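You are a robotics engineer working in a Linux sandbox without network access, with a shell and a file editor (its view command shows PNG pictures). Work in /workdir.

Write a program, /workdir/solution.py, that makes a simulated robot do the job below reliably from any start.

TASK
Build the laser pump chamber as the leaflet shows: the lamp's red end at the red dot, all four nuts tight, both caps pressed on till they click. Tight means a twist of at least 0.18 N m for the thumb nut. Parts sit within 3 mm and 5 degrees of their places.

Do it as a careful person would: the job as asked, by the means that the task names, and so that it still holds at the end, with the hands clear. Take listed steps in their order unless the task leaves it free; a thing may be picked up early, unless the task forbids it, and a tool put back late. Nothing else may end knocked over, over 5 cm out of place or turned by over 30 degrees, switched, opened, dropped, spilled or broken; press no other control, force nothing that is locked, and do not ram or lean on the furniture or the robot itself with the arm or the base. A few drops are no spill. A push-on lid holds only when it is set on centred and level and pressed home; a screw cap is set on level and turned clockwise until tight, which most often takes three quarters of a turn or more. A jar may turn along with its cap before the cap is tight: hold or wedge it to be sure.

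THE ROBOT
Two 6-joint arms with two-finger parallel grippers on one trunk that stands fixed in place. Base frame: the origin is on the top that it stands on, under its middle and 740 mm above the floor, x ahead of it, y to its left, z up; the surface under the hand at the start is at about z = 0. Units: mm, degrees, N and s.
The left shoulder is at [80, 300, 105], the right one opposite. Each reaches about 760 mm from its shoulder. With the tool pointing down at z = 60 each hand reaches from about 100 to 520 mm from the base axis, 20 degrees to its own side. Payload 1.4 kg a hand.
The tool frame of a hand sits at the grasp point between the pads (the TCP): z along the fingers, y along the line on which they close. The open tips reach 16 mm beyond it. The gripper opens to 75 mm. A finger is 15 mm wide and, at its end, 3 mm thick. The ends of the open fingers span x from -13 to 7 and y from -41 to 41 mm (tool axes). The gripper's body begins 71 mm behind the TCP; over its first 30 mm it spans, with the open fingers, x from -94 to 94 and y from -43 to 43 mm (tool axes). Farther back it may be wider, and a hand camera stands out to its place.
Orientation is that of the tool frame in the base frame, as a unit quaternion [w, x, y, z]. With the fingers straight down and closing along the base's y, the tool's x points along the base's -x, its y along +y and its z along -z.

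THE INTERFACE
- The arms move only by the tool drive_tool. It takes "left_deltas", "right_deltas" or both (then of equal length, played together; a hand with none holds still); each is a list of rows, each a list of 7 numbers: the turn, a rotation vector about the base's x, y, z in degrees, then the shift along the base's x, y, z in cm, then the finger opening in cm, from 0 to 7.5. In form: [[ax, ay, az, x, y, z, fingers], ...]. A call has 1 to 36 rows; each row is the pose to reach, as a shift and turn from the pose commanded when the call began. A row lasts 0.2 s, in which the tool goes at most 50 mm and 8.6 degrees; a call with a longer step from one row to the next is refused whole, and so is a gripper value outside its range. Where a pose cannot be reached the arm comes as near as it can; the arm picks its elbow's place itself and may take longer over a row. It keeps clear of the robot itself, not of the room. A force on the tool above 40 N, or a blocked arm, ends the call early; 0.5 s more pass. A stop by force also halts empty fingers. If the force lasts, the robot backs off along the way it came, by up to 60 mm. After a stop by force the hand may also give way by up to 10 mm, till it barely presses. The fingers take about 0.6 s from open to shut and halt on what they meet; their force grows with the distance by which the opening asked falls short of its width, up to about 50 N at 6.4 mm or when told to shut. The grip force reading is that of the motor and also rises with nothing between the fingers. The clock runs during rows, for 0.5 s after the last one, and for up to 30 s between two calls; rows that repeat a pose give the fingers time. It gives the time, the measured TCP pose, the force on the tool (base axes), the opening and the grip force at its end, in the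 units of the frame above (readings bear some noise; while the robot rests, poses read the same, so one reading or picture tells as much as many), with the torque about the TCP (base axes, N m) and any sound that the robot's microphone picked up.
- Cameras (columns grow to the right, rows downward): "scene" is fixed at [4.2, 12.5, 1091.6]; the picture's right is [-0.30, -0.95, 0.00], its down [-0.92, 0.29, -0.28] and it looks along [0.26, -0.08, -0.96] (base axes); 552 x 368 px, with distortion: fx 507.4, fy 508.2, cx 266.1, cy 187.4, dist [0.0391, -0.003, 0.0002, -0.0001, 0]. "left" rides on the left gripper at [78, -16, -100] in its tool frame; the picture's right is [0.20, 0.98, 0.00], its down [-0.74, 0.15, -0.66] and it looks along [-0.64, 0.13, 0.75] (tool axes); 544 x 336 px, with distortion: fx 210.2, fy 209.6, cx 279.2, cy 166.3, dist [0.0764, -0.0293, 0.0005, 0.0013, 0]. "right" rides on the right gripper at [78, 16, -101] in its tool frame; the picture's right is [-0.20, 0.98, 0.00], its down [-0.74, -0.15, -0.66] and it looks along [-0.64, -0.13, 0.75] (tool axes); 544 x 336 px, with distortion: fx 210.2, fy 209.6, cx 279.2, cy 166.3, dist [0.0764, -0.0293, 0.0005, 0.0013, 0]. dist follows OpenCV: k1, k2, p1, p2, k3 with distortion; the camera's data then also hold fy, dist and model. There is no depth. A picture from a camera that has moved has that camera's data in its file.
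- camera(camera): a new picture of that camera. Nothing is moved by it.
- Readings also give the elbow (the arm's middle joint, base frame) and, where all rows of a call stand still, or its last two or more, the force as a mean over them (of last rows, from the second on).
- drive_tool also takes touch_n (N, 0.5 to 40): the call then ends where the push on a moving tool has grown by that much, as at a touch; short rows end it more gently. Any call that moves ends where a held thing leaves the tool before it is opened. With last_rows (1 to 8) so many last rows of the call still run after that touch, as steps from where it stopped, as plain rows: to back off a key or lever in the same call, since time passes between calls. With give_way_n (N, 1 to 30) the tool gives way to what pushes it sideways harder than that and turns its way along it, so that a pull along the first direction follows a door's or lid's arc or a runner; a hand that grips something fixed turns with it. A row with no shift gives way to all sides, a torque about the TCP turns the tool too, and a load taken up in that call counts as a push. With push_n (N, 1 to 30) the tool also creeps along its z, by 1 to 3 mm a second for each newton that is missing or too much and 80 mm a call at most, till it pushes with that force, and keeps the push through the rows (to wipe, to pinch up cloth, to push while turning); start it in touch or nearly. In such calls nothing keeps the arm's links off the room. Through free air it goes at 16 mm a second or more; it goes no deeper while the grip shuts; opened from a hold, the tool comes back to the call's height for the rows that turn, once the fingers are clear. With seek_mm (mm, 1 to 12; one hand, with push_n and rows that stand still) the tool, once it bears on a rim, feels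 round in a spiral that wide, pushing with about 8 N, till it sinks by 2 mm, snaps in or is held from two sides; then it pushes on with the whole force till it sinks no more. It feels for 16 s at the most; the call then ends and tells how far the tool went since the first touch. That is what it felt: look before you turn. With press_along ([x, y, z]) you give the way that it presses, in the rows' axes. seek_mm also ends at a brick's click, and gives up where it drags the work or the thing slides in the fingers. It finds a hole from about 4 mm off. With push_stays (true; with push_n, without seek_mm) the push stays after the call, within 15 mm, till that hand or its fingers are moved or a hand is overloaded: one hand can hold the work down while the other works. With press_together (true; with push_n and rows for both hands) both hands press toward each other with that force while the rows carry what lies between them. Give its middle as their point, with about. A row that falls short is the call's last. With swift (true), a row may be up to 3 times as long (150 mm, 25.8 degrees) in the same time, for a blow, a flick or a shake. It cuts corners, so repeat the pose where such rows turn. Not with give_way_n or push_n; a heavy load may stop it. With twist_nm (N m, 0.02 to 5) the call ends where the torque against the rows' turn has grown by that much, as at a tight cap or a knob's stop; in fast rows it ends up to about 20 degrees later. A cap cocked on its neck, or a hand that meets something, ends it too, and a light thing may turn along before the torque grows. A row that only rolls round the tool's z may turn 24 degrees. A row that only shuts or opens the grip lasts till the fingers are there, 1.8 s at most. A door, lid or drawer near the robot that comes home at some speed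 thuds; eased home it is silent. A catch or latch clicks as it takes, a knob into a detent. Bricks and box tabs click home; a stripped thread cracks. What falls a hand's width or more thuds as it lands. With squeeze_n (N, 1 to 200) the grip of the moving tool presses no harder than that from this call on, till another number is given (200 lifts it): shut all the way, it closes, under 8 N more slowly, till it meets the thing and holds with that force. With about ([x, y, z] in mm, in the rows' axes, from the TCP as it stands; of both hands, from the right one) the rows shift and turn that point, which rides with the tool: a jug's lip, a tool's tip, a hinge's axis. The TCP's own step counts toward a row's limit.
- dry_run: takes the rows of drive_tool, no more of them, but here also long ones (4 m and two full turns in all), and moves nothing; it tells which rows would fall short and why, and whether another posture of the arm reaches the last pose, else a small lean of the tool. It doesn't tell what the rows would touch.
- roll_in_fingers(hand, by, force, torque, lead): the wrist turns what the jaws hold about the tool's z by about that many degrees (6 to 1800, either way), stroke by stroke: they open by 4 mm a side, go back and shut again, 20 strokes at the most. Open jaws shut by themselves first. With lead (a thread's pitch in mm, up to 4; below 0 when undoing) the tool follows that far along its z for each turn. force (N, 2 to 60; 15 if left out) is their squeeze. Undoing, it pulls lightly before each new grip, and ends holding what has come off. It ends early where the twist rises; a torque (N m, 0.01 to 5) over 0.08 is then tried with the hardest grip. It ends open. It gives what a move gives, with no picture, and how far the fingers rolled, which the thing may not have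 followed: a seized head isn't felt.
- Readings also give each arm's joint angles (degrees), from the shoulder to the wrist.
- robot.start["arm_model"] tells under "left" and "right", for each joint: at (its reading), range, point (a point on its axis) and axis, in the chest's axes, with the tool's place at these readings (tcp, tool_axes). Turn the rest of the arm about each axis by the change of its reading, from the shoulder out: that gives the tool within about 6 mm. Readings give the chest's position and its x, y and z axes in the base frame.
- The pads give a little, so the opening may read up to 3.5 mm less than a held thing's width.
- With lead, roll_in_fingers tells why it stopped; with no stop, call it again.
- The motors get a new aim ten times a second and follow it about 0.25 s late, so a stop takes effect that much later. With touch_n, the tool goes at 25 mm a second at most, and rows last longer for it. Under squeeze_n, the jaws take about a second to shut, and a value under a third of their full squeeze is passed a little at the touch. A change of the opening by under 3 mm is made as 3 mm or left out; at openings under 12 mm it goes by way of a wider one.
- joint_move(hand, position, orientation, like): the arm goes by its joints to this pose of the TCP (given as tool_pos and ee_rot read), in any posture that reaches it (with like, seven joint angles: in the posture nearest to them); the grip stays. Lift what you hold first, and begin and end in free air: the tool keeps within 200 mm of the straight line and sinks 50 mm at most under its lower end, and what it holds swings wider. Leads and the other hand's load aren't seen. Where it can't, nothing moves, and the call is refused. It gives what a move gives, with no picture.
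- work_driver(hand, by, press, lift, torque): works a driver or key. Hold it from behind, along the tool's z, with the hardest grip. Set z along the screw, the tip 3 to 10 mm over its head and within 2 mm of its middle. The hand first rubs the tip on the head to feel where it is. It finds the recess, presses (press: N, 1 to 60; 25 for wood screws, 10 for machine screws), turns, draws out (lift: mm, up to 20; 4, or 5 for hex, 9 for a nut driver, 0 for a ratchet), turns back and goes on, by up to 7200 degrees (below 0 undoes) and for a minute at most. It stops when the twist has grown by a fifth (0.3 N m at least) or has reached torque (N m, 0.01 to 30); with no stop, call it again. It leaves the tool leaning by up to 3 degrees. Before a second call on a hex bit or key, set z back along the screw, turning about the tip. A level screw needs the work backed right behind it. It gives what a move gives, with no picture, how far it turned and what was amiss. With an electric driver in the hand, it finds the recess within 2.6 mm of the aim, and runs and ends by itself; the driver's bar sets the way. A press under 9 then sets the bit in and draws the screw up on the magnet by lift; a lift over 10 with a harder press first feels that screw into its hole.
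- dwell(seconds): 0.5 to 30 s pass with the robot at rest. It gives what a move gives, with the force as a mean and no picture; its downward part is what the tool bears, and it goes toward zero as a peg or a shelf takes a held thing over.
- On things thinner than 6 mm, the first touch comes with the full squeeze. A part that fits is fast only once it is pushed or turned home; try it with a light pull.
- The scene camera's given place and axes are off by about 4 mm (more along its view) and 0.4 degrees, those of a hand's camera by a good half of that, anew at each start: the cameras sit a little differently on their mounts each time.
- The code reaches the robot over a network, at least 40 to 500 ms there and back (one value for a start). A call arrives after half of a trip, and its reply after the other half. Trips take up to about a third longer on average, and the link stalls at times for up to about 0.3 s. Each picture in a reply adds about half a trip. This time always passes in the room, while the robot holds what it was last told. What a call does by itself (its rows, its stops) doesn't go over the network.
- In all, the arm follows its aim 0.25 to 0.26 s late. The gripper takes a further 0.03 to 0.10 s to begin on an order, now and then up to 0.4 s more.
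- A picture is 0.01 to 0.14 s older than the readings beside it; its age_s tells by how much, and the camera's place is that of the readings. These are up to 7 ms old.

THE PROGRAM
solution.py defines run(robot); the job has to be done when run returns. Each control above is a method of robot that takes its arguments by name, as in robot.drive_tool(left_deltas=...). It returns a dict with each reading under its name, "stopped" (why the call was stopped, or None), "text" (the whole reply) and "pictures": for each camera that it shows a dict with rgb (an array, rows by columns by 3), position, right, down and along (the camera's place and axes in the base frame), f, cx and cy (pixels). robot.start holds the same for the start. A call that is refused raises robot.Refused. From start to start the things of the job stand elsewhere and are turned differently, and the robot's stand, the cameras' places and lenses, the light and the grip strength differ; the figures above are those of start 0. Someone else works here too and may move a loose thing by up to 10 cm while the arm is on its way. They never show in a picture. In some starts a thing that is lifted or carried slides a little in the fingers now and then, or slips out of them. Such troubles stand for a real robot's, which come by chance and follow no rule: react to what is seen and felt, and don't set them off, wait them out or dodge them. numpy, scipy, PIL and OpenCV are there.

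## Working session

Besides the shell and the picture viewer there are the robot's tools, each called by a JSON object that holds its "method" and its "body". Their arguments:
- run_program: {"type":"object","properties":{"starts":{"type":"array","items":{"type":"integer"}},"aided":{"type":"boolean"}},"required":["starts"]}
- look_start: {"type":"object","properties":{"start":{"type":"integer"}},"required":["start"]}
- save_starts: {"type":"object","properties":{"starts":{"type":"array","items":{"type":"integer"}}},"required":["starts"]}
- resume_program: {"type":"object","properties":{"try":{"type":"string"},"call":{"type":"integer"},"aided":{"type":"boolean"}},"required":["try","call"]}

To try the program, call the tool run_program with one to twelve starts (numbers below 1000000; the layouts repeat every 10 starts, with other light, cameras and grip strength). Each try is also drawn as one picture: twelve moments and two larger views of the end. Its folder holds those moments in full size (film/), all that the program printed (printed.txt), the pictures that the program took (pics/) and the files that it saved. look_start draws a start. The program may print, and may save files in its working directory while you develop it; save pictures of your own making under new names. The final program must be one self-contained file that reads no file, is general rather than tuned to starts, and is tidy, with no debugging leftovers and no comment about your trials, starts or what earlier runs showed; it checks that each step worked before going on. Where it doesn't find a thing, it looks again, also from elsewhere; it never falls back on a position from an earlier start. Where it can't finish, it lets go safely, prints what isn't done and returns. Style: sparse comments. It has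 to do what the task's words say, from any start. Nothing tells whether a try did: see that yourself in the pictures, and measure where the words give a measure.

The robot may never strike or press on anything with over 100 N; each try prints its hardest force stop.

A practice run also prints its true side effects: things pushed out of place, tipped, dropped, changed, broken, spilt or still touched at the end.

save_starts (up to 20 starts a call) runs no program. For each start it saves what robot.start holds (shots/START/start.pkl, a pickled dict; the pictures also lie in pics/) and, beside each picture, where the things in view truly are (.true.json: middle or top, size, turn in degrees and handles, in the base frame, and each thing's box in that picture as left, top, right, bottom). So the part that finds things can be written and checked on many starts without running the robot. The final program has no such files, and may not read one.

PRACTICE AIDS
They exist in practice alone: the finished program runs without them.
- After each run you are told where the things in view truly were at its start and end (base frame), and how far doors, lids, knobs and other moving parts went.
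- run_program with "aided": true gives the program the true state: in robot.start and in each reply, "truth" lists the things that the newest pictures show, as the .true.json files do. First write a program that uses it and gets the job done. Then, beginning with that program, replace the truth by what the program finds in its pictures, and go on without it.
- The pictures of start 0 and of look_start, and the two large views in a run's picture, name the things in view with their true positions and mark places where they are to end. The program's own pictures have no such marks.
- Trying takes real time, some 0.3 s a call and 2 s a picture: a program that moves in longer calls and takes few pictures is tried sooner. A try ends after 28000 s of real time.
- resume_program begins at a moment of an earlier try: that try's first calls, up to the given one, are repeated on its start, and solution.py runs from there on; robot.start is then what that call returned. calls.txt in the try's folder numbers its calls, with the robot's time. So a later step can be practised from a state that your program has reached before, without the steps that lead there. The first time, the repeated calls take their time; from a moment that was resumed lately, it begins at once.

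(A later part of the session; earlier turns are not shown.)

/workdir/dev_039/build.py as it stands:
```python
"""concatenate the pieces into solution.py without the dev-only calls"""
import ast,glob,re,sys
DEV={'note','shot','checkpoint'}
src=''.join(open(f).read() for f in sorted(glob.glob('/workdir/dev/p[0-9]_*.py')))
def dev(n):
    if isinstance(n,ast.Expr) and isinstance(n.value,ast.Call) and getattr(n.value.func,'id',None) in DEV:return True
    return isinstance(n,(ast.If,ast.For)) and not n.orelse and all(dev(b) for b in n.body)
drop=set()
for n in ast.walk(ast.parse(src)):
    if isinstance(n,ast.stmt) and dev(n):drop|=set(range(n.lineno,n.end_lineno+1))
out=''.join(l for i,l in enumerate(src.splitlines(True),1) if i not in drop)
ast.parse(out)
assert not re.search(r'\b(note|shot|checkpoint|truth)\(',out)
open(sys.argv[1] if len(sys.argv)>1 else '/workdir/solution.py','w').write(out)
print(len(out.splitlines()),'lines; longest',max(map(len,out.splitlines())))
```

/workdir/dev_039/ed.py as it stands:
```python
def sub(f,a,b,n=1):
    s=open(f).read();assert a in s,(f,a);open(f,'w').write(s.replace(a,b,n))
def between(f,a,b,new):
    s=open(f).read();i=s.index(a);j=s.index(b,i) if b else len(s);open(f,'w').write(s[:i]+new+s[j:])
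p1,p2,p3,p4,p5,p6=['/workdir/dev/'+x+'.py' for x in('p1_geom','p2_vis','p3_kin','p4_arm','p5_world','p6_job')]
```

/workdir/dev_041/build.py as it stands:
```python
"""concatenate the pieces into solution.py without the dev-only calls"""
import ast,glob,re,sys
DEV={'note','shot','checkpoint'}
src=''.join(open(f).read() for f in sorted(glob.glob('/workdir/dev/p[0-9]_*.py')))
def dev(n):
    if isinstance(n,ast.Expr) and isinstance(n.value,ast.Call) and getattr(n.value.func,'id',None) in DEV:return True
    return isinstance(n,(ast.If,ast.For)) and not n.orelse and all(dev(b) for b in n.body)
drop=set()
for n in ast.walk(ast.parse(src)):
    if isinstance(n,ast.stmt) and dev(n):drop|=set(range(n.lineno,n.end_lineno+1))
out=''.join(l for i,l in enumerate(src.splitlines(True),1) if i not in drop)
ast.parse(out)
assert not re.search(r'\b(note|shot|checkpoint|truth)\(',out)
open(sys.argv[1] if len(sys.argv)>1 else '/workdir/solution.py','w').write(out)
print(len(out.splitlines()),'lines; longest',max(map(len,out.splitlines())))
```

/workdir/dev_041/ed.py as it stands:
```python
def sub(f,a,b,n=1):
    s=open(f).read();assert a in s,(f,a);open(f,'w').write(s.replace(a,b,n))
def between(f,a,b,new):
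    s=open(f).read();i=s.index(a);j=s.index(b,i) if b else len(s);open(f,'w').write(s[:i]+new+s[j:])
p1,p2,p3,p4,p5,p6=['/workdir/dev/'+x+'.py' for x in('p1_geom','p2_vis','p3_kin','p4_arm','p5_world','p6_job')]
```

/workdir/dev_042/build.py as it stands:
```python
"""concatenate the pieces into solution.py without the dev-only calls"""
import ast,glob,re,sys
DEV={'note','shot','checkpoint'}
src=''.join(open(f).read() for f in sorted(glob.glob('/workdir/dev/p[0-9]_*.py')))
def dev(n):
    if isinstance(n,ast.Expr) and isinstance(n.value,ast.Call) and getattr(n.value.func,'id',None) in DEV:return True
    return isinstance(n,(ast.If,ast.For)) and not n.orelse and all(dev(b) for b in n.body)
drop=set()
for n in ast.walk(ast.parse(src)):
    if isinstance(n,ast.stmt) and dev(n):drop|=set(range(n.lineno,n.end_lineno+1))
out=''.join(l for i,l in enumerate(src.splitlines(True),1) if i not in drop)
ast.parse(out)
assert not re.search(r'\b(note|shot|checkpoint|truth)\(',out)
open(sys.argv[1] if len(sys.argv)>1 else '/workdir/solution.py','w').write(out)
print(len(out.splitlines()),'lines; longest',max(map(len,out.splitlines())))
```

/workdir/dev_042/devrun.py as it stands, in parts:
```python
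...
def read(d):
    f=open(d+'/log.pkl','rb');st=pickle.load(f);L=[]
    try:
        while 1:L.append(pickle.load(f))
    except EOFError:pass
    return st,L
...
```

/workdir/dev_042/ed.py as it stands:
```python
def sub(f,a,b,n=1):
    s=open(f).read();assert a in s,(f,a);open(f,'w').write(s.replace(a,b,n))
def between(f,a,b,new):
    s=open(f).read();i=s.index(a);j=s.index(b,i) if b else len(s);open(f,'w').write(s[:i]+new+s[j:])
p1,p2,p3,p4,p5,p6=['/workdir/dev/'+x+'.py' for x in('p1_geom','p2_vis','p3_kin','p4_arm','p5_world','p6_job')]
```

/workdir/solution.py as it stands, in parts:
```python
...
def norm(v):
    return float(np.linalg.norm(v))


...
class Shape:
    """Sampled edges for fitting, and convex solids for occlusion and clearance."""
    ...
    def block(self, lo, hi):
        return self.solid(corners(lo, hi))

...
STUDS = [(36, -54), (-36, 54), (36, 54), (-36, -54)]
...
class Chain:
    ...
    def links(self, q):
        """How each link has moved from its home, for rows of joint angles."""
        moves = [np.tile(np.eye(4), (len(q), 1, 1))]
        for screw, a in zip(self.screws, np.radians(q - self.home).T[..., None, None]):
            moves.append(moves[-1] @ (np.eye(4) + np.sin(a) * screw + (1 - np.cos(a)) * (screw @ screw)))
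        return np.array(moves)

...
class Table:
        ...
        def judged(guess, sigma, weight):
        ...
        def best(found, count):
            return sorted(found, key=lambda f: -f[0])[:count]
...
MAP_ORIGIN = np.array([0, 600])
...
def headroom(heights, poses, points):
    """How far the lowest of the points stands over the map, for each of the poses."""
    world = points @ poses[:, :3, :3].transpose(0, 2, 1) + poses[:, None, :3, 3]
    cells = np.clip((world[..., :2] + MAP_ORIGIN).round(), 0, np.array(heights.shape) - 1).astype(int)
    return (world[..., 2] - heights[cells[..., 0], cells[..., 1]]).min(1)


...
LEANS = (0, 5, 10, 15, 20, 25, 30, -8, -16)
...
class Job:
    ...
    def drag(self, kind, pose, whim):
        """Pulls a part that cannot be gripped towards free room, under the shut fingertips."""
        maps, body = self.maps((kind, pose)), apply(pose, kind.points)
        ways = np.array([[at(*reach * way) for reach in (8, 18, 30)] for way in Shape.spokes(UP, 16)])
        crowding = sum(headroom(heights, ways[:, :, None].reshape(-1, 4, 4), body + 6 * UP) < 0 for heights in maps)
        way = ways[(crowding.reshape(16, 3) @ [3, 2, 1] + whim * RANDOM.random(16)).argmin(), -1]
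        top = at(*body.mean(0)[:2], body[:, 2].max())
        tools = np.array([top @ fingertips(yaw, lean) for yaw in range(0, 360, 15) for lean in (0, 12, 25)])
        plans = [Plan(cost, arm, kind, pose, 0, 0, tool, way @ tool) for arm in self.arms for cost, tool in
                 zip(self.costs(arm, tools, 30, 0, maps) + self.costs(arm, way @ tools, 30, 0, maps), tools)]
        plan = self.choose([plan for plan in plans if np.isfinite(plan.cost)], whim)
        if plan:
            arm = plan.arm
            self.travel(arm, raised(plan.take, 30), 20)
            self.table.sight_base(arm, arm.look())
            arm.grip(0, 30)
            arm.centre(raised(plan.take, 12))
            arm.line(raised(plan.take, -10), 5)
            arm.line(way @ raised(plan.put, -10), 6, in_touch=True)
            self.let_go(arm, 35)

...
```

```bash
cd /workdir && for n in 434 461 702 954 1143 1173 1408; do sed -n ${n}p solution.py; done; cat dev/p3_kin.py
```

```text
REST = Shape().block((-23, -65, -20), (23, 65, -14)).block((-23, 48, -20), (23, 65, 0)).block((-23, -65, -20), (23, -48, 0))
            'white': plain & (light > 0.05) & (light + 14 * (a - b) > 1.1), 'grey': plain & (a > -0.07) & (light > -0.2),
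        return np.min([headroom(heights, link, point + ball) for link, point in zip(self.links(q)[3:], self.points[3:])], 0)
        self.seats += [Seat(NUT, x, y, 50, f"{'far' if x > 0 else 'near'} {'left' if y > 0 else 'right'}") for x, y in STUDS]
        found = best([judged(guess, [5, 5, 1.5, 0.7, 0.7, 6], 1) for guess in level if norm(guess[:2, 3] - spot) < 130], 3)
                lo, hi = np.clip([points[:, :2].min(0), points[:, :2].max(0) + 2] + MAP_ORIGIN, 0, top.shape).astype(int)
            leans = [(lean, flip) for lean in LEANS for flip in ((0, 180) if len(kind.spins) == 1 or point[0] else (0,))]


# ---------------------------------------------------------------- kinematics

class Chain:
    """An arm's kinematics, with the errors of its readings as learnt from sightings of the base."""

    # Joint offsets, sag of joints 2 to 5 under gravity, a turn of the camera, a shift and turn of the whole arm.
    TYPICAL = np.array([0, -0.5, -0.45, 0.3, 0, 0, -0.5, -0.3, -0.45, -0.2, 0, -0.1, 0, 0, 0, 0.3, 0])
    SPREAD = np.array([0.4, 0.5, 0.3, 2.5, 2, 2, 0.15, 0.12, 0.2, 0.2, 0.15, 0.15, 0.1, 6, 6, 0.8, 1])
    PLAY = np.array([0.13, 0.08, 0.04, 0.06, 0.07, 0.05])

    def __init__(self, start, side):
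        model = start['arm_model'][side]
        ranges = np.array(model['range'], float)
        self.joints = np.flatnonzero(ranges[:, 1] > ranges[:, 0])
        self.low, self.high = self.ranges = ranges[self.joints].T
        self.home = np.array(model['at'], float)[self.joints]
        chest = frame(np.array(start['chest axes']).T, start['chest position'])
        self.points = apply(chest, model['point'])[self.joints]
        self.axes = unit(np.array(model['axis'])[self.joints] @ chest[:3, :3].T)
        self.tool = chest @ frame(Rotation.from_matrix(np.array(model['tool_axes']).T).as_matrix(), model['tcp'])
        self.screws = np.zeros((6, 4, 4))
        for screw, axis, point in zip(self.screws, self.axes, self.points):
            screw[:3, :3], screw[:3, 3] = np.cross(np.eye(3), axis), np.cross(point, axis)
        self.errors = self.TYPICAL.copy()
        self.sightings = []

    def links(self, q):
        """How each link has moved from its home, for rows of joint angles."""
        moves = [np.tile(np.eye(4), (len(q), 1, 1))]
        for screw, a in zip(self.screws, np.radians(q - self.home).T[..., None, None]):
            moves.append(moves[-1] @ (np.eye(4) + np.sin(a) * screw + (1 - np.cos(a)) * (screw @ screw)))
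        return np.array(moves)

    def nominal(self, q):
        """Tool frames as the motors tell them, and their Jacobians."""
        links = self.links(q)
        axes = np.einsum('jnab,jb->jna', links[:6, :, :3, :3], self.axes)
        points = np.einsum('jnab,jb->jna', links[:6, :, :3, :3], self.points) + links[:6, :, :3, 3]
        m = links[6] @ self.tool
        return m, np.dstack([np.radians(np.cross(axes, m[:, :3, 3] - points)), axes]).transpose(1, 2, 0)

    def wrist_room(self, heights, q):
        ball = 48 * unit(cloud([corners((-1, -1, -1), (1, 1, 1))], 0.3))
        return np.min([headroom(heights, link, point + ball) for link, point in zip(self.links(q)[3:], self.points[3:])], 0)

    def actual(self, q, errors=None):
        errors = self.errors if errors is None else errors
        q = np.vstack([self.home, q])
        sag = self.nominal(q)[1][:, 2] / 4 * np.r_[0, errors[6:10], 0]
        m, jac = self.nominal(q + errors[:6] + sag)
        m[:, :3, 3] += self.tool[:3, 3] - m[0, :3, 3]
        return at(*errors[13:]) @ m[1:] @ frame(turn(errors[10:13])), jac[1:]

    def solve(self, goals, forward=None, start=None, firmness=4.0, margin=2.5):
        """Joint angles for these tool frames, and by how much each is missed.

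        With little firmness the tool leans where a joint would pass its limit.
        """
        goals, forward = np.array(goals), forward or self.actual
        q = np.zeros((len(goals), 6)) + (self.home if start is None else start)
        weight = np.r_[1, 1, 1, [firmness] * 3]
        for _ in range(25):
            m, jac = forward(q)
            miss = offset(m, goals)
            jac = jac * weight[:, None]
            over = q - np.clip(q, self.low + margin, self.high - margin)
            normal = jac.transpose(0, 2, 1) @ jac + np.eye(6) * (0.01 + 2000 * (over != 0))[:, None]
            pull = jac.transpose(0, 2, 1) @ (miss * weight)[..., None] - 2000 * over[..., None]
            step = np.linalg.solve(normal, pull)[..., 0]
            q = q + step * 25 / np.maximum(25, np.abs(step).max(1, keepdims=True))
            if np.abs(step).max() < 0.003:
                break
        return q, np.abs(offset(forward(q)[0], goals)).max(1)

    def learn(self, q, seen, base, slack=1e-3):
        """Refits the errors to the base as seen in the tool frame; the newest sighting counts most.

        With slack, the base's own place is fitted too. Returns that place.
        """
        self.sightings.append((q, seen))
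        qs, poses = (np.array(a) for a in zip(*self.sightings))
        weight = np.tile([1.5, 1.5, 1.5, 3, 3, 4], (len(qs), 1))
        weight[:-1] *= min(1, math.sqrt(8 / len(qs)))
        weight[-1] *= 1 if slack > 1 else 2.5
        spread = np.r_[self.SPREAD, slack, slack, slack]

        def residuals(x):
            place = nudge(base, [x[-3], x[-2], 0, 0, 0, x[-1]])
            miss = offset(self.actual(qs, x[:-3])[0] @ poses, place) * weight
            return np.r_[miss.ravel(), (x - np.r_[self.TYPICAL, 0, 0, 0]) / spread]
        x = least_squares(residuals, np.r_[self.errors, 0, 0, 0], x_scale=spread, max_nfev=8).x
        self.errors = x[:-3]
        self.high = self.ranges[1] - np.eye(6)[3] * max(0, 1.4 * x[3] - 1)  # or the camera meets the forearm
        return nudge(base, [x[-3], x[-2], 0, 0, 0, x[-1]])
```

```bash
cd /workdir && cat > /tmp/e2.py <<'E'
exec(open('/workdir/dev/ed.py').read())
sub(p1,"REST = Shape().block((-23, -65, -20), (23, 65, -14)).block((-23, 48, -20), (23, 65, 0)).block((-23, -65, -20), (23, -48, 0))",
"REST = Shape().block((-23, -65, -20), (23, 65, -14))\nREST.block((-23, 48, -20), (23, 65, 0)).block((-23, -65, -20), (23, -48, 0))")
sub(p2,"""(light + 14 * (a - b) > 1.1), 'grey': plain""","""(light + 14 * (a - b) > 1.1),
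            'grey': plain""")
sub(p3,"""        return np.min([headroom(heights, link, point + ball) for link, point in zip(self.links(q)[3:], self.points[3:])], 0)
""","""        joints = zip(self.links(q)[3:], self.points[3:])
        return np.min([headroom(heights, link, point + ball) for link, point in joints], 0)
""")
sub(p5,"""{'left' if y > 0 else 'right'}") for x, y in STUDS]""","""{'left' if y > 0 else 'right'}")
                       for x, y in STUDS]""")
sub(p5,"""        found = best([judged(guess, [5, 5, 1.5, 0.7, 0.7, 6], 1) for guess in level if norm(guess[:2, 3] - spot) < 130], 3)
""","""        level = [guess for guess in level if norm(guess[:2, 3] - spot) < 130]
        found = best([judged(guess, [5, 5, 1.5, 0.7, 0.7, 6], 1) for guess in level], 3)
""")
sub(p5,"""                lo, hi = np.clip([points[:, :2].min(0), points[:, :2].max(0) + 2] + MAP_ORIGIN, 0, top.shape).astype(int)
""","""                bounds = [points[:, :2].min(0), points[:, :2].max(0) + 2] + MAP_ORIGIN
                lo, hi = np.clip(bounds, 0, top.shape).astype(int)
""")
sub(p6,"""            leans = [(lean, flip) for lean in LEANS for flip in ((0, 180) if len(kind.spins) == 1 or point[0] else (0,))]
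""","""            leans = list(itertools.product(LEANS, (0, 180) if len(kind.spins) == 1 or point[0] else (0,)))
""")
sub(p6,"ways[:, :, None].reshape(-1, 4, 4)","ways.reshape(-1, 4, 4)")
E
python3 /tmp/e2.py && python3 dev/build.py && python3 -c "import solution" && cp solution.py cand_047.py && rm -rf dev_047 && cp -r dev dev_047
```

```text
1879 lines; longest 120
```

{"method": "run_program", "body": {"starts": [147,148,149,150,151,152,153,154,155,156], "aided": false}}

```text
start 147: the program ran to its end; ended at 2018 s after 759 calls; force stops 0; side effects: none; picture: runs/047_start147/film.png
truly, at the start (base frame, mm): tube saddle middle [312.0, -180.0, 12.0], turned -81.0 degrees; tube clamp middle [291.0, -273.0, 9.0], turned -88.0 degrees; tube saddle middle [268.0, -238.0, 12.0], turned -90.0 degrees; tube clamp middle [385.0, -353.0, 9.0], turned -110.0 degrees; flat reflector middle [420.0, 181.0, 7.0], turned -24.0 degrees; arched reflector middle [447.0, 324.0, 15.0], turned 13.0 degrees; laser rod middle [326.0, 286.0, 20.0], turned -90.0 degrees; arc lamp middle [278.0, 286.0, 20.0], turned -90.0 degrees; chamber cover middle [449.0, -236.0, 13.0], turned -88.0 degrees; thumb nut middle [484.0, 56.0, 8.0], turned -69.0 degrees; thumb nut middle [423.0, 6.0, 8.0], turned -92.0 degrees; thumb nut middle [471.0, -9.0, 8.0], turned -124.0 degrees; thumb nut middle [469.0, -77.0, 8.0], turned -97.0 degrees; blue port cap middle [421.0, 71.0, 11.0], turned -97.0 degrees; orange port cap middle [486.0, 103.0, 11.0], turned -81.0 degrees; tube rest middle [303.0, 286.0, 10.0], turned -90.0 degrees
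truly, at the end (base frame, mm): tube saddle middle [333.0, -55.0, 32.0], turned -90.0 degrees; tube clamp middle [332.0, -54.0, 53.0], turned -90.0 degrees; tube saddle middle [333.0, 55.0, 32.0], turned -90.0 degrees; tube clamp middle [333.0, 54.0, 53.0], turned -90.0 degrees; flat reflector middle [333.0, 0.0, 27.0], turned -90.0 degrees; laser rod middle [346.0, 0.0, 44.0], turned -90.0 degrees; arc lamp middle [320.0, 0.0, 44.0], turned -90.0 degrees; chamber cover middle [332.0, -1.0, 75.0], turned -90.0 degrees; thumb nut middle [297.0, 54.0, 77.0], turned -29.0 degrees; thumb nut middle [297.0, -54.0, 77.0], turned 19.0 degrees; thumb nut middle [369.0, 54.0, 77.0], turned -28.0 degrees; thumb nut middle [369.0, -54.0, 77.0], turned -56.0 degrees; blue port cap middle [363.0, 107.0, 32.0], turned -113.0 degrees; orange port cap middle [363.0, -107.0, 32.0], turned -49.0 degrees; tube rest middle [305.0, 286.0, 10.0], turned -91.0 degrees; pump chamber leaflet middle [617.0, -16.0, 133.0], turned -90.0 degrees
The pump chamber is built.

start 148: the program ran to its end; ended at 1723 s after 705 calls; force stops 0; side effects: none; picture: runs/047_start148/film.png
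truly, at the start (base frame, mm): tube saddle middle [206.0, -105.0, 12.0], turned -109.0 degrees; tube clamp middle [349.0, -267.0, 9.0], turned -113.0 degrees; tube saddle middle [235.0, -182.0, 12.0], turned -101.0 degrees; tube clamp middle [335.0, -345.0, 9.0], turned -122.0 degrees; flat reflector middle [449.0, 198.0, 7.0], turned 28.0 degrees; arched reflector middle [461.0, 327.0, 15.0], turned 5.0 degrees; laser rod middle [339.0, 270.0, 20.0], turned -104.0 degrees; arc lamp middle [292.0, 281.0, 20.0], turned -104.0 degrees; chamber cover middle [471.0, -267.0, 13.0], turned -90.0 degrees; thumb nut middle [496.0, 6.0, 8.0], turned -105.0 degrees; thumb nut middle [437.0, -11.0, 8.0], turned -92.0 degrees; thumb nut middle [468.0, -58.0, 8.0], turned -82.0 degrees; thumb nut middle [353.0, -170.0, 8.0], turned -58.0 degrees; blue port cap middle [434.0, 41.0, 11.0], turned -105.0 degrees; orange port cap middle [442.0, 112.0, 11.0], turned -99.0 degrees; tube rest middle [316.0, 275.0, 10.0], turned -104.0 degrees
truly, at the end (base frame, mm): tube saddle middle [333.0, 55.0, 32.0], turned -90.0 degrees; tube clamp middle [333.0, -55.0, 53.0], turned -90.0 degrees; tube saddle middle [333.0, -54.0, 32.0], turned -90.0 degrees; tube clamp middle [333.0, 54.0, 53.0], turned -90.0 degrees; laser rod middle [346.0, -1.0, 44.0], turned 90.0 degrees; arc lamp middle [320.0, -1.0, 44.0], turned -90.0 degrees; chamber cover middle [332.0, 0.0, 75.0], turned -90.0 degrees; thumb nut middle [369.0, 54.0, 77.0], turned -40.0 degrees; thumb nut middle [297.0, 54.0, 77.0], turned 175.0 degrees; thumb nut middle [297.0, -54.0, 77.0], turned 44.0 degrees; thumb nut middle [369.0, -54.0, 77.0], turned -16.0 degrees; orange port cap middle [363.0, -107.0, 32.0], turned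 -69.0 degrees; tube rest middle [315.0, 275.0, 10.0], turned -104.0 degrees; push knob middle [333.0, 550.0, 9.0], turned -90.0 degrees; push knob middle [283.0, 550.0, 9.0], turned -90.0 degrees; push knob middle [383.0, 550.0, 9.0], turned -90.0 degrees
The pump chamber is built.

start 149: the program ran to its end; ended at 1758 s after 741 calls; force stops 0; side effects: none; picture: runs/047_start149/film.png
truly, at the start (base frame, mm): tube saddle middle [357.0, -171.0, 12.0], turned -89.0 degrees; tube clamp middle [229.0, -139.0, 9.0], turned -101.0 degrees; tube saddle middle [215.0, -216.0, 12.0], turned -102.0 degrees; tube clamp middle [281.0, -339.0, 9.0], turned -97.0 degrees; flat reflector middle [459.0, 193.0, 7.0], turned -31.0 degrees; arched reflector middle [468.0, 321.0, 15.0], turned -38.0 degrees; laser rod middle [347.0, 280.0, 20.0], turned -86.0 degrees; arc lamp middle [299.0, 277.0, 20.0], turned -86.0 degrees; chamber cover middle [455.0, -291.0, 13.0], turned -85.0 degrees; thumb nut middle [493.0, -30.0, 8.0], turned -87.0 degrees; thumb nut middle [449.0, 48.0, 8.0], turned -121.0 degrees; thumb nut middle [486.0, -76.0, 8.0], turned -105.0 degrees; thumb nut middle [434.0, -87.0, 8.0], turned -70.0 degrees; blue port cap middle [353.0, 164.0, 11.0], turned -92.0 degrees; orange port cap middle [496.0, 120.0, 11.0], turned -96.0 degrees; tube rest middle [324.0, 279.0, 10.0], turned -86.0 degrees
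truly, at the end (base frame, mm): tube saddle middle [333.0, 55.0, 32.0], turned -90.0 degrees; tube saddle middle [333.0, -55.0, 32.0], turned -90.0 degrees; tube clamp middle [333.0, -55.0, 53.0], turned -90.0 degrees; laser rod middle [346.0, 0.0, 44.0], turned -90.0 degrees; arc lamp middle [320.0, 0.0, 44.0], turned -90.0 degrees; chamber cover middle [333.0, -1.0, 75.0], turned -90.0 degrees; thumb nut middle [297.0, -54.0, 77.0], turned -51.0 degrees; thumb nut middle [297.0, 54.0, 77.0], turned 162.0 degrees; thumb nut middle [369.0, 54.0, 77.0], turned -70.0 degrees; thumb nut middle [369.0, -54.0, 77.0], turned -31.0 degrees; blue port cap middle [363.0, 107.0, 32.0], turned -62.0 degrees; orange port cap middle [363.0, -107.0, 32.0], turned -64.0 degrees; tube rest middle [322.0, 279.0, 10.0], turned -86.0 degrees; pump chamber leaflet middle [632.0, 0.0, 133.0], turned -90.0 degrees
The pump chamber is built.

start 150: the program ran to its end; ended at 1747 s after 765 calls; force stops 0; side effects: none; picture: runs/047_start150/film.png
truly, at the start (base frame, mm): tube saddle middle [202.0, -166.0, 12.0], turned -84.0 degrees; tube clamp middle [298.0, -282.0, 9.0], turned -78.0 degrees; tube saddle middle [279.0, -215.0, 12.0], turned -84.0 degrees; tube clamp middle [265.0, -351.0, 9.0], turned -87.0 degrees; flat reflector middle [442.0, 209.0, 7.0], turned -14.0 degrees; arched reflector middle [441.0, 345.0, 15.0], turned -6.0 degrees; laser rod middle [331.0, 272.0, 20.0], turned -111.0 degrees; arc lamp middle [286.0, 289.0, 20.0], turned -111.0 degrees; chamber cover middle [449.0, -284.0, 13.0], turned -91.0 degrees; thumb nut middle [451.0, 44.0, 8.0], turned -65.0 degrees; thumb nut middle [485.0, -23.0, 8.0], turned -90.0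 degrees; thumb nut middle [365.0, -160.0, 8.0], turned -78.0 degrees; thumb nut middle [422.0, -155.0, 8.0], turned -119.0 degrees; blue port cap middle [448.0, 90.0, 11.0], turned -98.0 degrees; orange port cap middle [443.0, 134.0, 11.0], turned -112.0 degrees; tube rest middle [309.0, 281.0, 10.0], turned -111.0 degrees
truly, at the end (base frame, mm): tube saddle middle [333.0, 54.0, 32.0], turned -90.0 degrees; tube clamp middle [332.0, -54.0, 53.0], turned -91.0 degrees; tube saddle middle [333.0, -54.0, 32.0], turned -90.0 degrees; tube clamp middle [334.0, 54.0, 53.0], turned 90.0 degrees; flat reflector middle [333.0, 0.0, 27.0], turned -90.0 degrees; laser rod middle [346.0, 0.0, 44.0], turned 90.0 degrees; arc lamp middle [320.0, 0.0, 44.0], turned -90.0 degrees; chamber cover middle [333.0, 0.0, 75.0], turned -90.0 degrees; thumb nut middle [297.0, 54.0, 77.0], turned -49.0 degrees; thumb nut middle [297.0, -54.0, 77.0], turned -70.0 degrees; thumb nut middle [369.0, 54.0, 77.0], turned -40.0 degrees; thumb nut middle [369.0, -54.0, 77.0], turned -67.0 degrees; blue port cap middle [363.0, 107.0, 32.0], turned -84.0 degrees; orange port cap middle [363.0, -107.0, 32.0], turned -82.0 degrees; tube rest middle [309.0, 281.0, 10.0], turned -111.0 degrees; push knob middle [333.0, 550.0, 9.0], turned -90.0 degrees
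Trouble with the flat reflector: the flat reflector slipped out of the fingers.
The pump chamber is built.

start 151: the program ran to its end; ended at 1677 s after 749 calls; force stops 0; side effects: none; picture: runs/047_start151/film.png
truly, at the start (base frame, mm): tube saddle middle [288.0, -216.0, 12.0], turned -84.0 degrees; tube clamp middle [289.0, -325.0, 9.0], turned -94.0 degrees; tube saddle middle [254.0, -273.0, 12.0], turned -111.0 degrees; tube clamp middle [258.0, -400.0, 9.0], turned -68.0 degrees; flat reflector middle [437.0, 137.0, 7.0], turned 3.0 degrees; arched reflector middle [530.0, 231.0, 15.0], turned -9.0 degrees; laser rod middle [304.0, 209.0, 20.0], turned -108.0 degrees; arc lamp middle [259.0, 224.0, 20.0], turned -108.0 degrees; chamber cover middle [449.0, -347.0, 13.0], turned -106.0 degrees; thumb nut middle [460.0, -18.0, 8.0], turned -95.0 degrees; thumb nut middle [440.0, -71.0, 8.0], turned -102.0 degrees; thumb nut middle [478.0, -129.0, 8.0], turned -79.0 degrees; thumb nut middle [437.0, -205.0, 8.0], turned -104.0 degrees; blue port cap middle [456.0, 51.0, 11.0], turned -84.0 degrees; orange port cap middle [492.0, 27.0, 11.0], turned -101.0 degrees; tube rest middle [282.0, 216.0, 10.0], turned -108.0 degrees
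truly, at the end (base frame, mm): tube saddle middle [334.0, 4.0, 32.0], turned -90.0 degrees; tube clamp middle [333.0, -105.0, 53.0], turned -90.0 degrees; tube saddle middle [333.0, -104.0, 32.0], turned -90.0 degrees; tube clamp middle [333.0, 4.0, 53.0], turned -90.0 degrees; laser rod middle [346.0, -50.0, 44.0], turned -90.0 degrees; arc lamp middle [320.0, -50.0, 44.0], turned -90.0 degrees; chamber cover middle [333.0, -50.0, 75.0], turned -90.0 degrees; thumb nut middle [369.0, 4.0, 77.0], turned -86.0 degrees; thumb nut middle [297.0, -104.0, 77.0], turned 13.0 degrees; thumb nut middle [297.0, 4.0, 77.0], turned -21.0 degrees; thumb nut middle [369.0, -104.0, 77.0], turned -5.0 degrees; blue port cap middle [363.0, 57.0, 32.0], turned -144.0 degrees; orange port cap middle [363.0, -157.0, 32.0], turned -147.0 degrees; tube rest middle [282.0, 216.0, 10.0], turned -108.0 degrees; pump chamber leaflet middle [630.0, -41.0, 133.0], turned -92.0 degrees
The pump chamber is built.

start 152: the program ran to its end; ended at 1669 s after 719 calls; force stops 0; side effects: none; picture: runs/047_start152/film.png
truly, at the start (base frame, mm): tube saddle middle [297.0, -221.0, 12.0], turned -92.0 degrees; tube clamp middle [425.0, -228.0, 9.0], turned -107.0 degrees; tube saddle middle [264.0, -285.0, 12.0], turned -90.0 degrees; tube clamp middle [344.0, -345.0, 9.0], turned -82.0 degrees; flat reflector middle [454.0, 124.0, 7.0], turned -1.0 degrees; arched reflector middle [348.0, 282.0, 15.0], turned 7.0 degrees; laser rod middle [227.0, 99.0, 20.0], turned -97.0 degrees; arc lamp middle [179.0, 105.0, 20.0], turned -97.0 degrees; chamber cover middle [464.0, -337.0, 13.0], turned -87.0 degrees; thumb nut middle [452.0, 15.0, 8.0], turned -70.0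 degrees; thumb nut middle [462.0, -47.0, 8.0], turned -96.0 degrees; thumb nut middle [452.0, -108.0, 8.0], turned -124.0 degrees; thumb nut middle [495.0, -159.0, 8.0], turned -70.0 degrees; blue port cap middle [351.0, 141.0, 11.0], turned -69.0 degrees; orange port cap middle [499.0, 59.0, 11.0], turned -110.0 degrees; push knob middle [383.0, 500.0, 9.0], turned -90.0 degrees
truly, at the end (base frame, mm): tube saddle middle [333.0, 5.0, 32.0], turned -90.0 degrees; tube clamp middle [333.0, 4.0, 53.0], turned -90.0 degrees; tube saddle middle [332.0, -104.0, 32.0], turned -90.0 degrees; tube clamp middle [333.0, -105.0, 53.0], turned -90.0 degrees; flat reflector middle [333.0, -50.0, 27.0], turned -90.0 degrees; laser rod middle [345.0, -50.0, 44.0], turned -90.0 degrees; arc lamp middle [320.0, -50.0, 44.0], turned -90.0 degrees; chamber cover middle [333.0, -50.0, 75.0], turned -90.0 degrees; thumb nut middle [297.0, -104.0, 77.0], turned 113.0 degrees; thumb nut middle [369.0, 4.0, 77.0], turned -89.0 degrees; thumb nut middle [369.0, -104.0, 77.0], turned -99.0 degrees; thumb nut middle [297.0, 4.0, 77.0], turned 2.0 degrees; blue port cap middle [363.0, 57.0, 32.0], turned -39.0 degrees; orange port cap middle [363.0, -157.0, 32.0], turned -157.0 degrees; push knob middle [433.0, 500.0, 9.0], turned -90.0 degrees; relay middle [493.0, 500.0, 16.0], turned -90.0 degrees
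The pump chamber is built.

start 153: the program ran to its end; ended at 1763 s after 750 calls; force stops 0; side effects: none; picture: runs/047_start153/film.png
truly, at the start (base frame, mm): tube saddle middle [203.0, -182.0, 12.0], turned -92.0 degrees; tube clamp middle [254.0, -247.0, 9.0], turned -91.0 degrees; tube saddle middle [335.0, -167.0, 12.0], turned -99.0 degrees; tube clamp middle [260.0, -315.0, 9.0], turned -84.0 degrees; flat reflector middle [440.0, 180.0, 7.0], turned 0.0 degrees; arched reflector middle [467.0, 283.0, 15.0], turned 29.0 degrees; laser rod middle [329.0, 296.0, 20.0], turned -74.0 degrees; arc lamp middle [283.0, 283.0, 20.0], turned -74.0 degrees; chamber cover middle [444.0, -307.0, 13.0], turned -104.0 degrees; thumb nut middle [452.0, 48.0, 8.0], turned -88.0 degrees; thumb nut middle [492.0, 3.0, 8.0], turned -103.0 degrees; thumb nut middle [428.0, -85.0, 8.0], turned -79.0 degrees; thumb nut middle [441.0, -150.0, 8.0], turned -81.0 degrees; blue port cap middle [421.0, 112.0, 11.0], turned -103.0 degrees; orange port cap middle [484.0, 122.0, 11.0], turned -94.0 degrees; tube rest middle [307.0, 290.0, 10.0], turned -74.0 degrees
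truly, at the end (base frame, mm): tube saddle middle [333.0, -54.0, 32.0], turned -90.0 degrees; tube saddle middle [333.0, 54.0, 32.0], turned -90.0 degrees; tube clamp middle [333.0, -54.0, 53.0], turned -90.0 degrees; flat reflector middle [333.0, 0.0, 27.0], turned -90.0 degrees; arched reflector middle [334.0, 0.0, 46.0], turned -90.0 degrees; laser rod middle [346.0, 0.0, 44.0], turned -90.0 degrees; arc lamp middle [320.0, 1.0, 44.0], turned -90.0 degrees; chamber cover middle [332.0, -1.0, 75.0], turned -90.0 degrees; thumb nut middle [297.0, 54.0, 77.0], turned -77.0 degrees; thumb nut middle [369.0, 54.0, 77.0], turned -37.0 degrees; thumb nut middle [297.0, -54.0, 77.0], turned -41.0 degrees; thumb nut middle [369.0, -54.0, 77.0], turned -30.0 degrees; blue port cap middle [363.0, 107.0, 32.0], turned -28.0 degrees; orange port cap middle [363.0, -107.0, 32.0], turned -63.0 degrees; tube rest middle [306.0, 290.0, 10.0], turned -74.0 degrees; push knob middle [383.0, 550.0, 9.0], turned -90.0 degrees
The pump chamber is built.

start 154: the program ran to its end; ended at 1767 s after 719 calls; force stops 0; side effects: none; picture: runs/047_start154/film.png
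truly, at the start (base frame, mm): tube saddle middle [351.0, -218.0, 12.0], turned -78.0 degrees; tube clamp middle [353.0, -285.0, 9.0], turned -119.0 degrees; tube saddle middle [221.0, -204.0, 12.0], turned -102.0 degrees; tube clamp middle [339.0, -387.0, 9.0], turned -125.0 degrees; flat reflector middle [450.0, 139.0, 7.0], turned 15.0 degrees; arched reflector middle [450.0, 241.0, 15.0], turned 1.0 degrees; laser rod middle [315.0, 233.0, 20.0], turned -115.0 degrees; arc lamp middle [272.0, 253.0, 20.0], turned -115.0 degrees; chamber cover middle [463.0, -335.0, 13.0], turned -90.0 degrees; thumb nut middle [447.0, 7.0, 8.0], turned -75.0 degrees; thumb nut middle [490.0, -48.0, 8.0], turned -117.0 degrees; thumb nut middle [493.0, -95.0, 8.0], turned -80.0 degrees; thumb nut middle [465.0, -206.0, 8.0], turned -115.0 degrees; blue port cap middle [490.0, 15.0, 11.0], turned -76.0 degrees; orange port cap middle [436.0, 65.0, 11.0], turned -104.0 degrees; tube rest middle [294.0, 242.0, 10.0], turned -115.0 degrees
truly, at the end (base frame, mm): tube saddle middle [334.0, -104.0, 32.0], turned -90.0 degrees; tube clamp middle [333.0, -104.0, 53.0], turned -90.0 degrees; tube saddle middle [334.0, 5.0, 32.0], turned -90.0 degrees; tube clamp middle [333.0, 4.0, 53.0], turned -90.0 degrees; flat reflector middle [333.0, -50.0, 27.0], turned -90.0 degrees; laser rod middle [346.0, -51.0, 44.0], turned 90.0 degrees; arc lamp middle [320.0, -50.0, 44.0], turned -90.0 degrees; chamber cover middle [332.0, -51.0, 75.0], turned -90.0 degrees; thumb nut middle [297.0, 4.0, 77.0], turned -61.0 degrees; thumb nut middle [297.0, -104.0, 77.0], turned -97.0 degrees; thumb nut middle [369.0, 4.0, 77.0], turned -45.0 degrees; thumb nut middle [369.0, -104.0, 77.0], turned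 -65.0 degrees; blue port cap middle [363.0, 57.0, 32.0], turned -106.0 degrees; orange port cap middle [363.0, -157.0, 32.0], turned -60.0 degrees; tube rest middle [297.0, 241.0, 10.0], turned -115.0 degrees; push knob middle [333.0, 500.0, 9.0], turned -90.0 degrees
The pump chamber is built.

start 155: the program ran to its end; ended at 1741 s after 724 calls; force stops 0; side effects: none; picture: runs/047_start155/film.png
truly, at the start (base frame, mm): tube saddle middle [187.0, -206.0, 12.0], turned -98.0 degrees; tube clamp middle [242.0, -333.0, 9.0], turned -83.0 degrees; tube saddle middle [314.0, -238.0, 12.0], turned -65.0 degrees; tube clamp middle [318.0, -404.0, 9.0], turned -88.0 degrees; flat reflector middle [436.0, 147.0, 7.0], turned 0.0 degrees; arched reflector middle [517.0, 225.0, 15.0], turned -10.0 degrees; laser rod middle [313.0, 214.0, 20.0], turned -117.0 degrees; arc lamp middle [270.0, 235.0, 20.0], turned -117.0 degrees; chamber cover middle [451.0, -302.0, 13.0], turned -93.0 degrees; thumb nut middle [491.0, -91.0, 8.0], turned -106.0 degrees; thumb nut middle [462.0, -17.0, 8.0], turned -118.0 degrees; thumb nut middle [432.0, -95.0, 8.0], turned -75.0 degrees; thumb nut middle [440.0, -201.0, 8.0], turned -117.0 degrees; blue port cap middle [454.0, 69.0, 11.0], turned -120.0 degrees; orange port cap middle [503.0, 57.0, 11.0], turned -94.0 degrees; tube rest middle [292.0, 224.0, 10.0], turned -117.0 degrees
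truly, at the end (base frame, mm): tube saddle middle [334.0, 5.0, 32.0], turned -90.0 degrees; tube clamp middle [333.0, -105.0, 53.0], turned -90.0 degrees; tube saddle middle [333.0, -104.0, 32.0], turned -90.0 degrees; tube clamp middle [333.0, 4.0, 53.0], turned -90.0 degrees; laser rod middle [346.0, -51.0, 44.0], turned 90.0 degrees; arc lamp middle [320.0, -51.0, 44.0], turned -90.0 degrees; chamber cover middle [332.0, -50.0, 75.0], turned -90.0 degrees; thumb nut middle [369.0, 4.0, 77.0], turned -69.0 degrees; thumb nut middle [297.0, -104.0, 77.0], turned 21.0 degrees; thumb nut middle [297.0, 4.0, 77.0], turned 29.0 degrees; thumb nut middle [369.0, -104.0, 77.0], turned -81.0 degrees; blue port cap middle [363.0, 57.0, 32.0], turned -89.0 degrees; orange port cap middle [363.0, -157.0, 32.0], turned -123.0 degrees; tube rest middle [291.0, 225.0, 10.0], turned -117.0 degrees; push knob middle [383.0, 500.0, 9.0], turned -90.0 degrees; push knob middle [433.0, 500.0, 9.0], turned -90.0 degrees
The pump chamber is built.

start 156: the program ran to its end; ended at 2043 s after 753 calls; force stops 0; side effects: none; picture: runs/047_start156/film.png
truly, at the start (base frame, mm): tube saddle middle [320.0, -170.0, 12.0], turned -93.0 degrees; tube clamp middle [295.0, -278.0, 9.0], turned -85.0 degrees; tube saddle middle [210.0, -212.0, 12.0], turned -124.0 degrees; tube clamp middle [367.0, -342.0, 9.0], turned -71.0 degrees; flat reflector middle [446.0, 197.0, 7.0], turned -6.0 degrees; arched reflector middle [473.0, 306.0, 15.0], turned 25.0 degrees; laser rod middle [349.0, 215.0, 20.0], turned -93.0 degrees; arc lamp middle [301.0, 217.0, 20.0], turned -93.0 degrees; chamber cover middle [437.0, -233.0, 13.0], turned -89.0 degrees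; thumb nut middle [450.0, 51.0, 8.0], turned -85.0 degrees; thumb nut middle [467.0, -2.0, 8.0], turned -56.0 degrees; thumb nut middle [477.0, -83.0, 8.0], turned -68.0 degrees; thumb nut middle [434.0, -134.0, 8.0], turned -99.0 degrees; blue port cap middle [449.0, 110.0, 11.0], turned -83.0 degrees; orange port cap middle [491.0, 75.0, 11.0], turned -79.0 degrees; tube rest middle [325.0, 216.0, 10.0], turned -93.0 degrees
truly, at the end (base frame, mm): tube saddle middle [333.0, -54.0, 32.0], turned -90.0 degrees; tube clamp middle [332.0, -55.0, 53.0], turned -90.0 degrees; laser rod middle [346.0, -1.0, 44.0], turned -90.0 degrees; arc lamp middle [320.0, 0.0, 44.0], turned -90.0 degrees; chamber cover middle [333.0, -1.0, 75.0], turned -90.0 degrees; thumb nut middle [297.0, 54.0, 77.0], turned -70.0 degrees; thumb nut middle [369.0, 54.0, 77.0], turned 24.0 degrees; thumb nut middle [297.0, -54.0, 77.0], turned 56.0 degrees; thumb nut middle [369.0, -54.0, 77.0], turned -43.0 degrees; blue port cap middle [363.0, 107.0, 32.0], turned -53.0 degrees; orange port cap middle [363.0, -107.0, 32.0], turned -64.0 degrees; tube rest middle [325.0, 216.0, 10.0], turned -93.0 degrees; push knob middle [333.0, 550.0, 9.0], turned -90.0 degrees; push knob middle [283.0, 550.0, 9.0], turned -90.0 degrees; push knob middle [383.0, 550.0, 9.0], turned -90.0 degrees; push knob middle [433.0, 550.0, 9.0], turned -90.0 degrees
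The pump chamber is built.
```

```bash
cd /workdir && cmp solution.py cand_047.py && ls runs/047_start148 runs/047_start148/film && ls runs/047_start148/pics | tail -8 && python3 -c "
from PIL import Image
import glob
for f in sorted(glob.glob('runs/047_start148/film/*'))[-3:]+['runs/047_start148/film.png']:print(f,Image.open(f).size)"
```

```text
runs/047_start148:
calls.txt
film
film.png
pics
printed.txt
solution.py

runs/047_start148/film:
00_0s.png
01_50s.png
02_111s.png
03_182s.png
04_265s.png
05_411s.png
06_577s.png
07_852s.png
08_1006s.png
09_1250s.png
10_1471s.png
11_1723s.png
737_left.json
737_left.png
742_left.json
742_left.png
745_left.json
745_left.png
761_left.json
761_left.png
runs/047_start148/film/09_1250s.png (640, 400)
runs/047_start148/film/10_1471s.png (640, 400)
runs/047_start148/film/11_1723s.png (640, 400)
runs/047_start148/film.png (1280, 1000)
```

View /workdir/runs/047_start148/film.png

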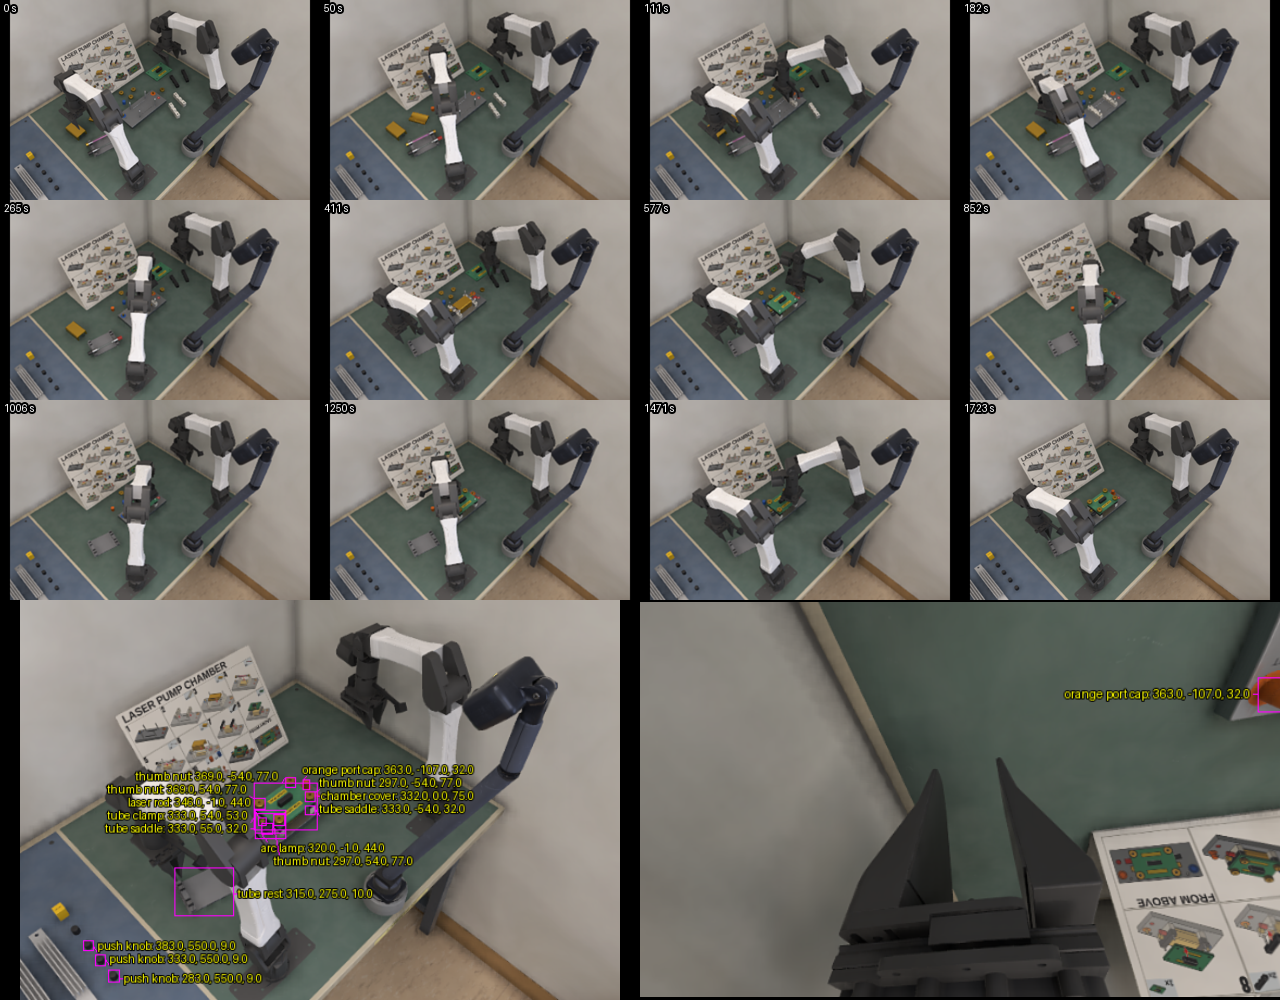

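```bash
cd /workdir && head -c 900 runs/047_start148/calls.txt; echo; tail -32 runs/047_start148/calls.txt | cut -c1-220; for s in 147 148 149 150 151 152 153 154 155 156; do echo $s snaps=$(grep -ci "snap" runs/047_start$s/calls.txt) cracks=$(grep -ci "crack" runs/047_start$s/calls.txt) thuds=$(grep -ci "thud" runs/047_start$s/calls.txt) $(ls runs/047_start$s/pics/*.png | sort -V | tail -1); done
```

```text
1 1.2 s drive_tool
2 1.3 s camera
3 3.5 s drive_tool
4 3.6 s camera
5 5.5 s drive_tool
6 5.7 s camera
7 7.6 s drive_tool
8 7.7 s camera
9 10.4 s drive_tool
10 10.6 s camera
11 17.1 s drive_tool
12 17.2 s camera
13 20.1 s drive_tool
14 20.3 s camera
15 22.4 s drive_tool
16 22.5 s camera
17 24.6 s drive_tool
18 24.8 s camera
19 26.9 s drive_tool
20 27.0 s camera
21 29.0 s drive_tool
22 29.2 s camera
23 31.3 s drive_tool
24 31.4 s camera
25 33.4 s drive_tool
26 33.5 s camera
27 35.6 s drive_tool
28 35.7 s camera
29 38.5 s drive_tool
30 38.6 s camera
31 44.9 s drive_tool
32 45.1 s camera
33 48.0 s drive_tool
34 48.1 s camera
35 50.2 s drive_tool
36 50.4 s camera
37 52.5 s drive_tool
38 52.6 s camera
39 54.7 s drive_tool
40 54.9 s camera
41 71.7 s dry_run
42 74.2 s drive_tool
43 74.4 s camera
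44 75.8 s drive_tool
45 77.6 s drive_tool
46 77.7 s camera
47 78.8 s drive_tool
48 79.9 s drive_tool

674 1667.2 s drive_tool
675 1669.0 s drive_tool
676 1669.1 s camera
677 1670.3 s drive_tool
678 1671.3 s drive_tool
679 1672.8 s drive_tool
680 1674.0 s drive_tool
681 1674.2 s camera
682 1678.2 s drive_tool
683 1681.9 s drive_tool
684 1682.0 s camera
685 1683.8 s drive_tool
686 1685.0 s drive_tool
687 1692.9 s drive_tool
688 1694.0 s drive_tool
689 1695.2 s drive_tool
690 1696.4 s drive_tool
691 1697.5 s drive_tool
692 1699.3 s drive_tool
693 1703.0 s drive_tool
694 1704.4 s drive_tool
695 1706.1 s drive_tool
696 1707.7 s drive_tool
697 1709.3 s drive_tool
698 1711.4 s drive_tool
699 1712.6 s drive_tool
700 1712.8 s camera
701 1714.2 s drive_tool
702 1715.4 s drive_tool
703 1716.5 s drive_tool
704 1717.5 s drive_tool
705 1722.5 s drive_tool
147 snaps=0 cracks=0 thuds=0 runs/047_start147/pics/820_left.png
148 snaps=0 cracks=0 thuds=0 runs/047_start148/pics/761_left.png
149 snaps=0 cracks=0 thuds=0 runs/047_start149/pics/797_left.png
150 snaps=0 cracks=0 thuds=0 runs/047_start150/pics/821_left.png
151 snaps=0 cracks=0 thuds=0 runs/047_start151/pics/804_right.png
152 snaps=0 cracks=0 thuds=0 runs/047_start152/pics/774_right.png
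153 snaps=0 cracks=0 thuds=0 runs/047_start153/pics/807_left.png
154 snaps=0 cracks=0 thuds=0 runs/047_start154/pics/776_right.png
155 snaps=0 cracks=0 thuds=0 runs/047_start155/pics/780_right.png
156 snaps=0 cracks=0 thuds=0 runs/047_start156/pics/812_left.png
```

```bash
cd /workdir && python3 - <<'E'
import glob,cv2,numpy as np
tiles=[]
for s in range(147,157):
    fs=sorted(glob.glob(f'runs/047_start{s}/pics/*.png'),key=lambda f:int(f.split('/')[-1].split('_')[0]))
    row=[]
    for f in (fs[-5],fs[-1]):
        im=cv2.imread(f)[::-1,::-1].copy();cv2.putText(im,f'{s} {f.split("/")[-1][:-4]}',(5,18),0,.6,(0,255,255),2);row.append(im)
    tiles.append(row)
for k,(a,b) in enumerate(((0,5),(5,10))):
    cv2.imwrite(f'v/end{k}.png',np.vstack([np.hstack(r) for r in tiles[a:b]]))
E
```

```text
(no output)
```

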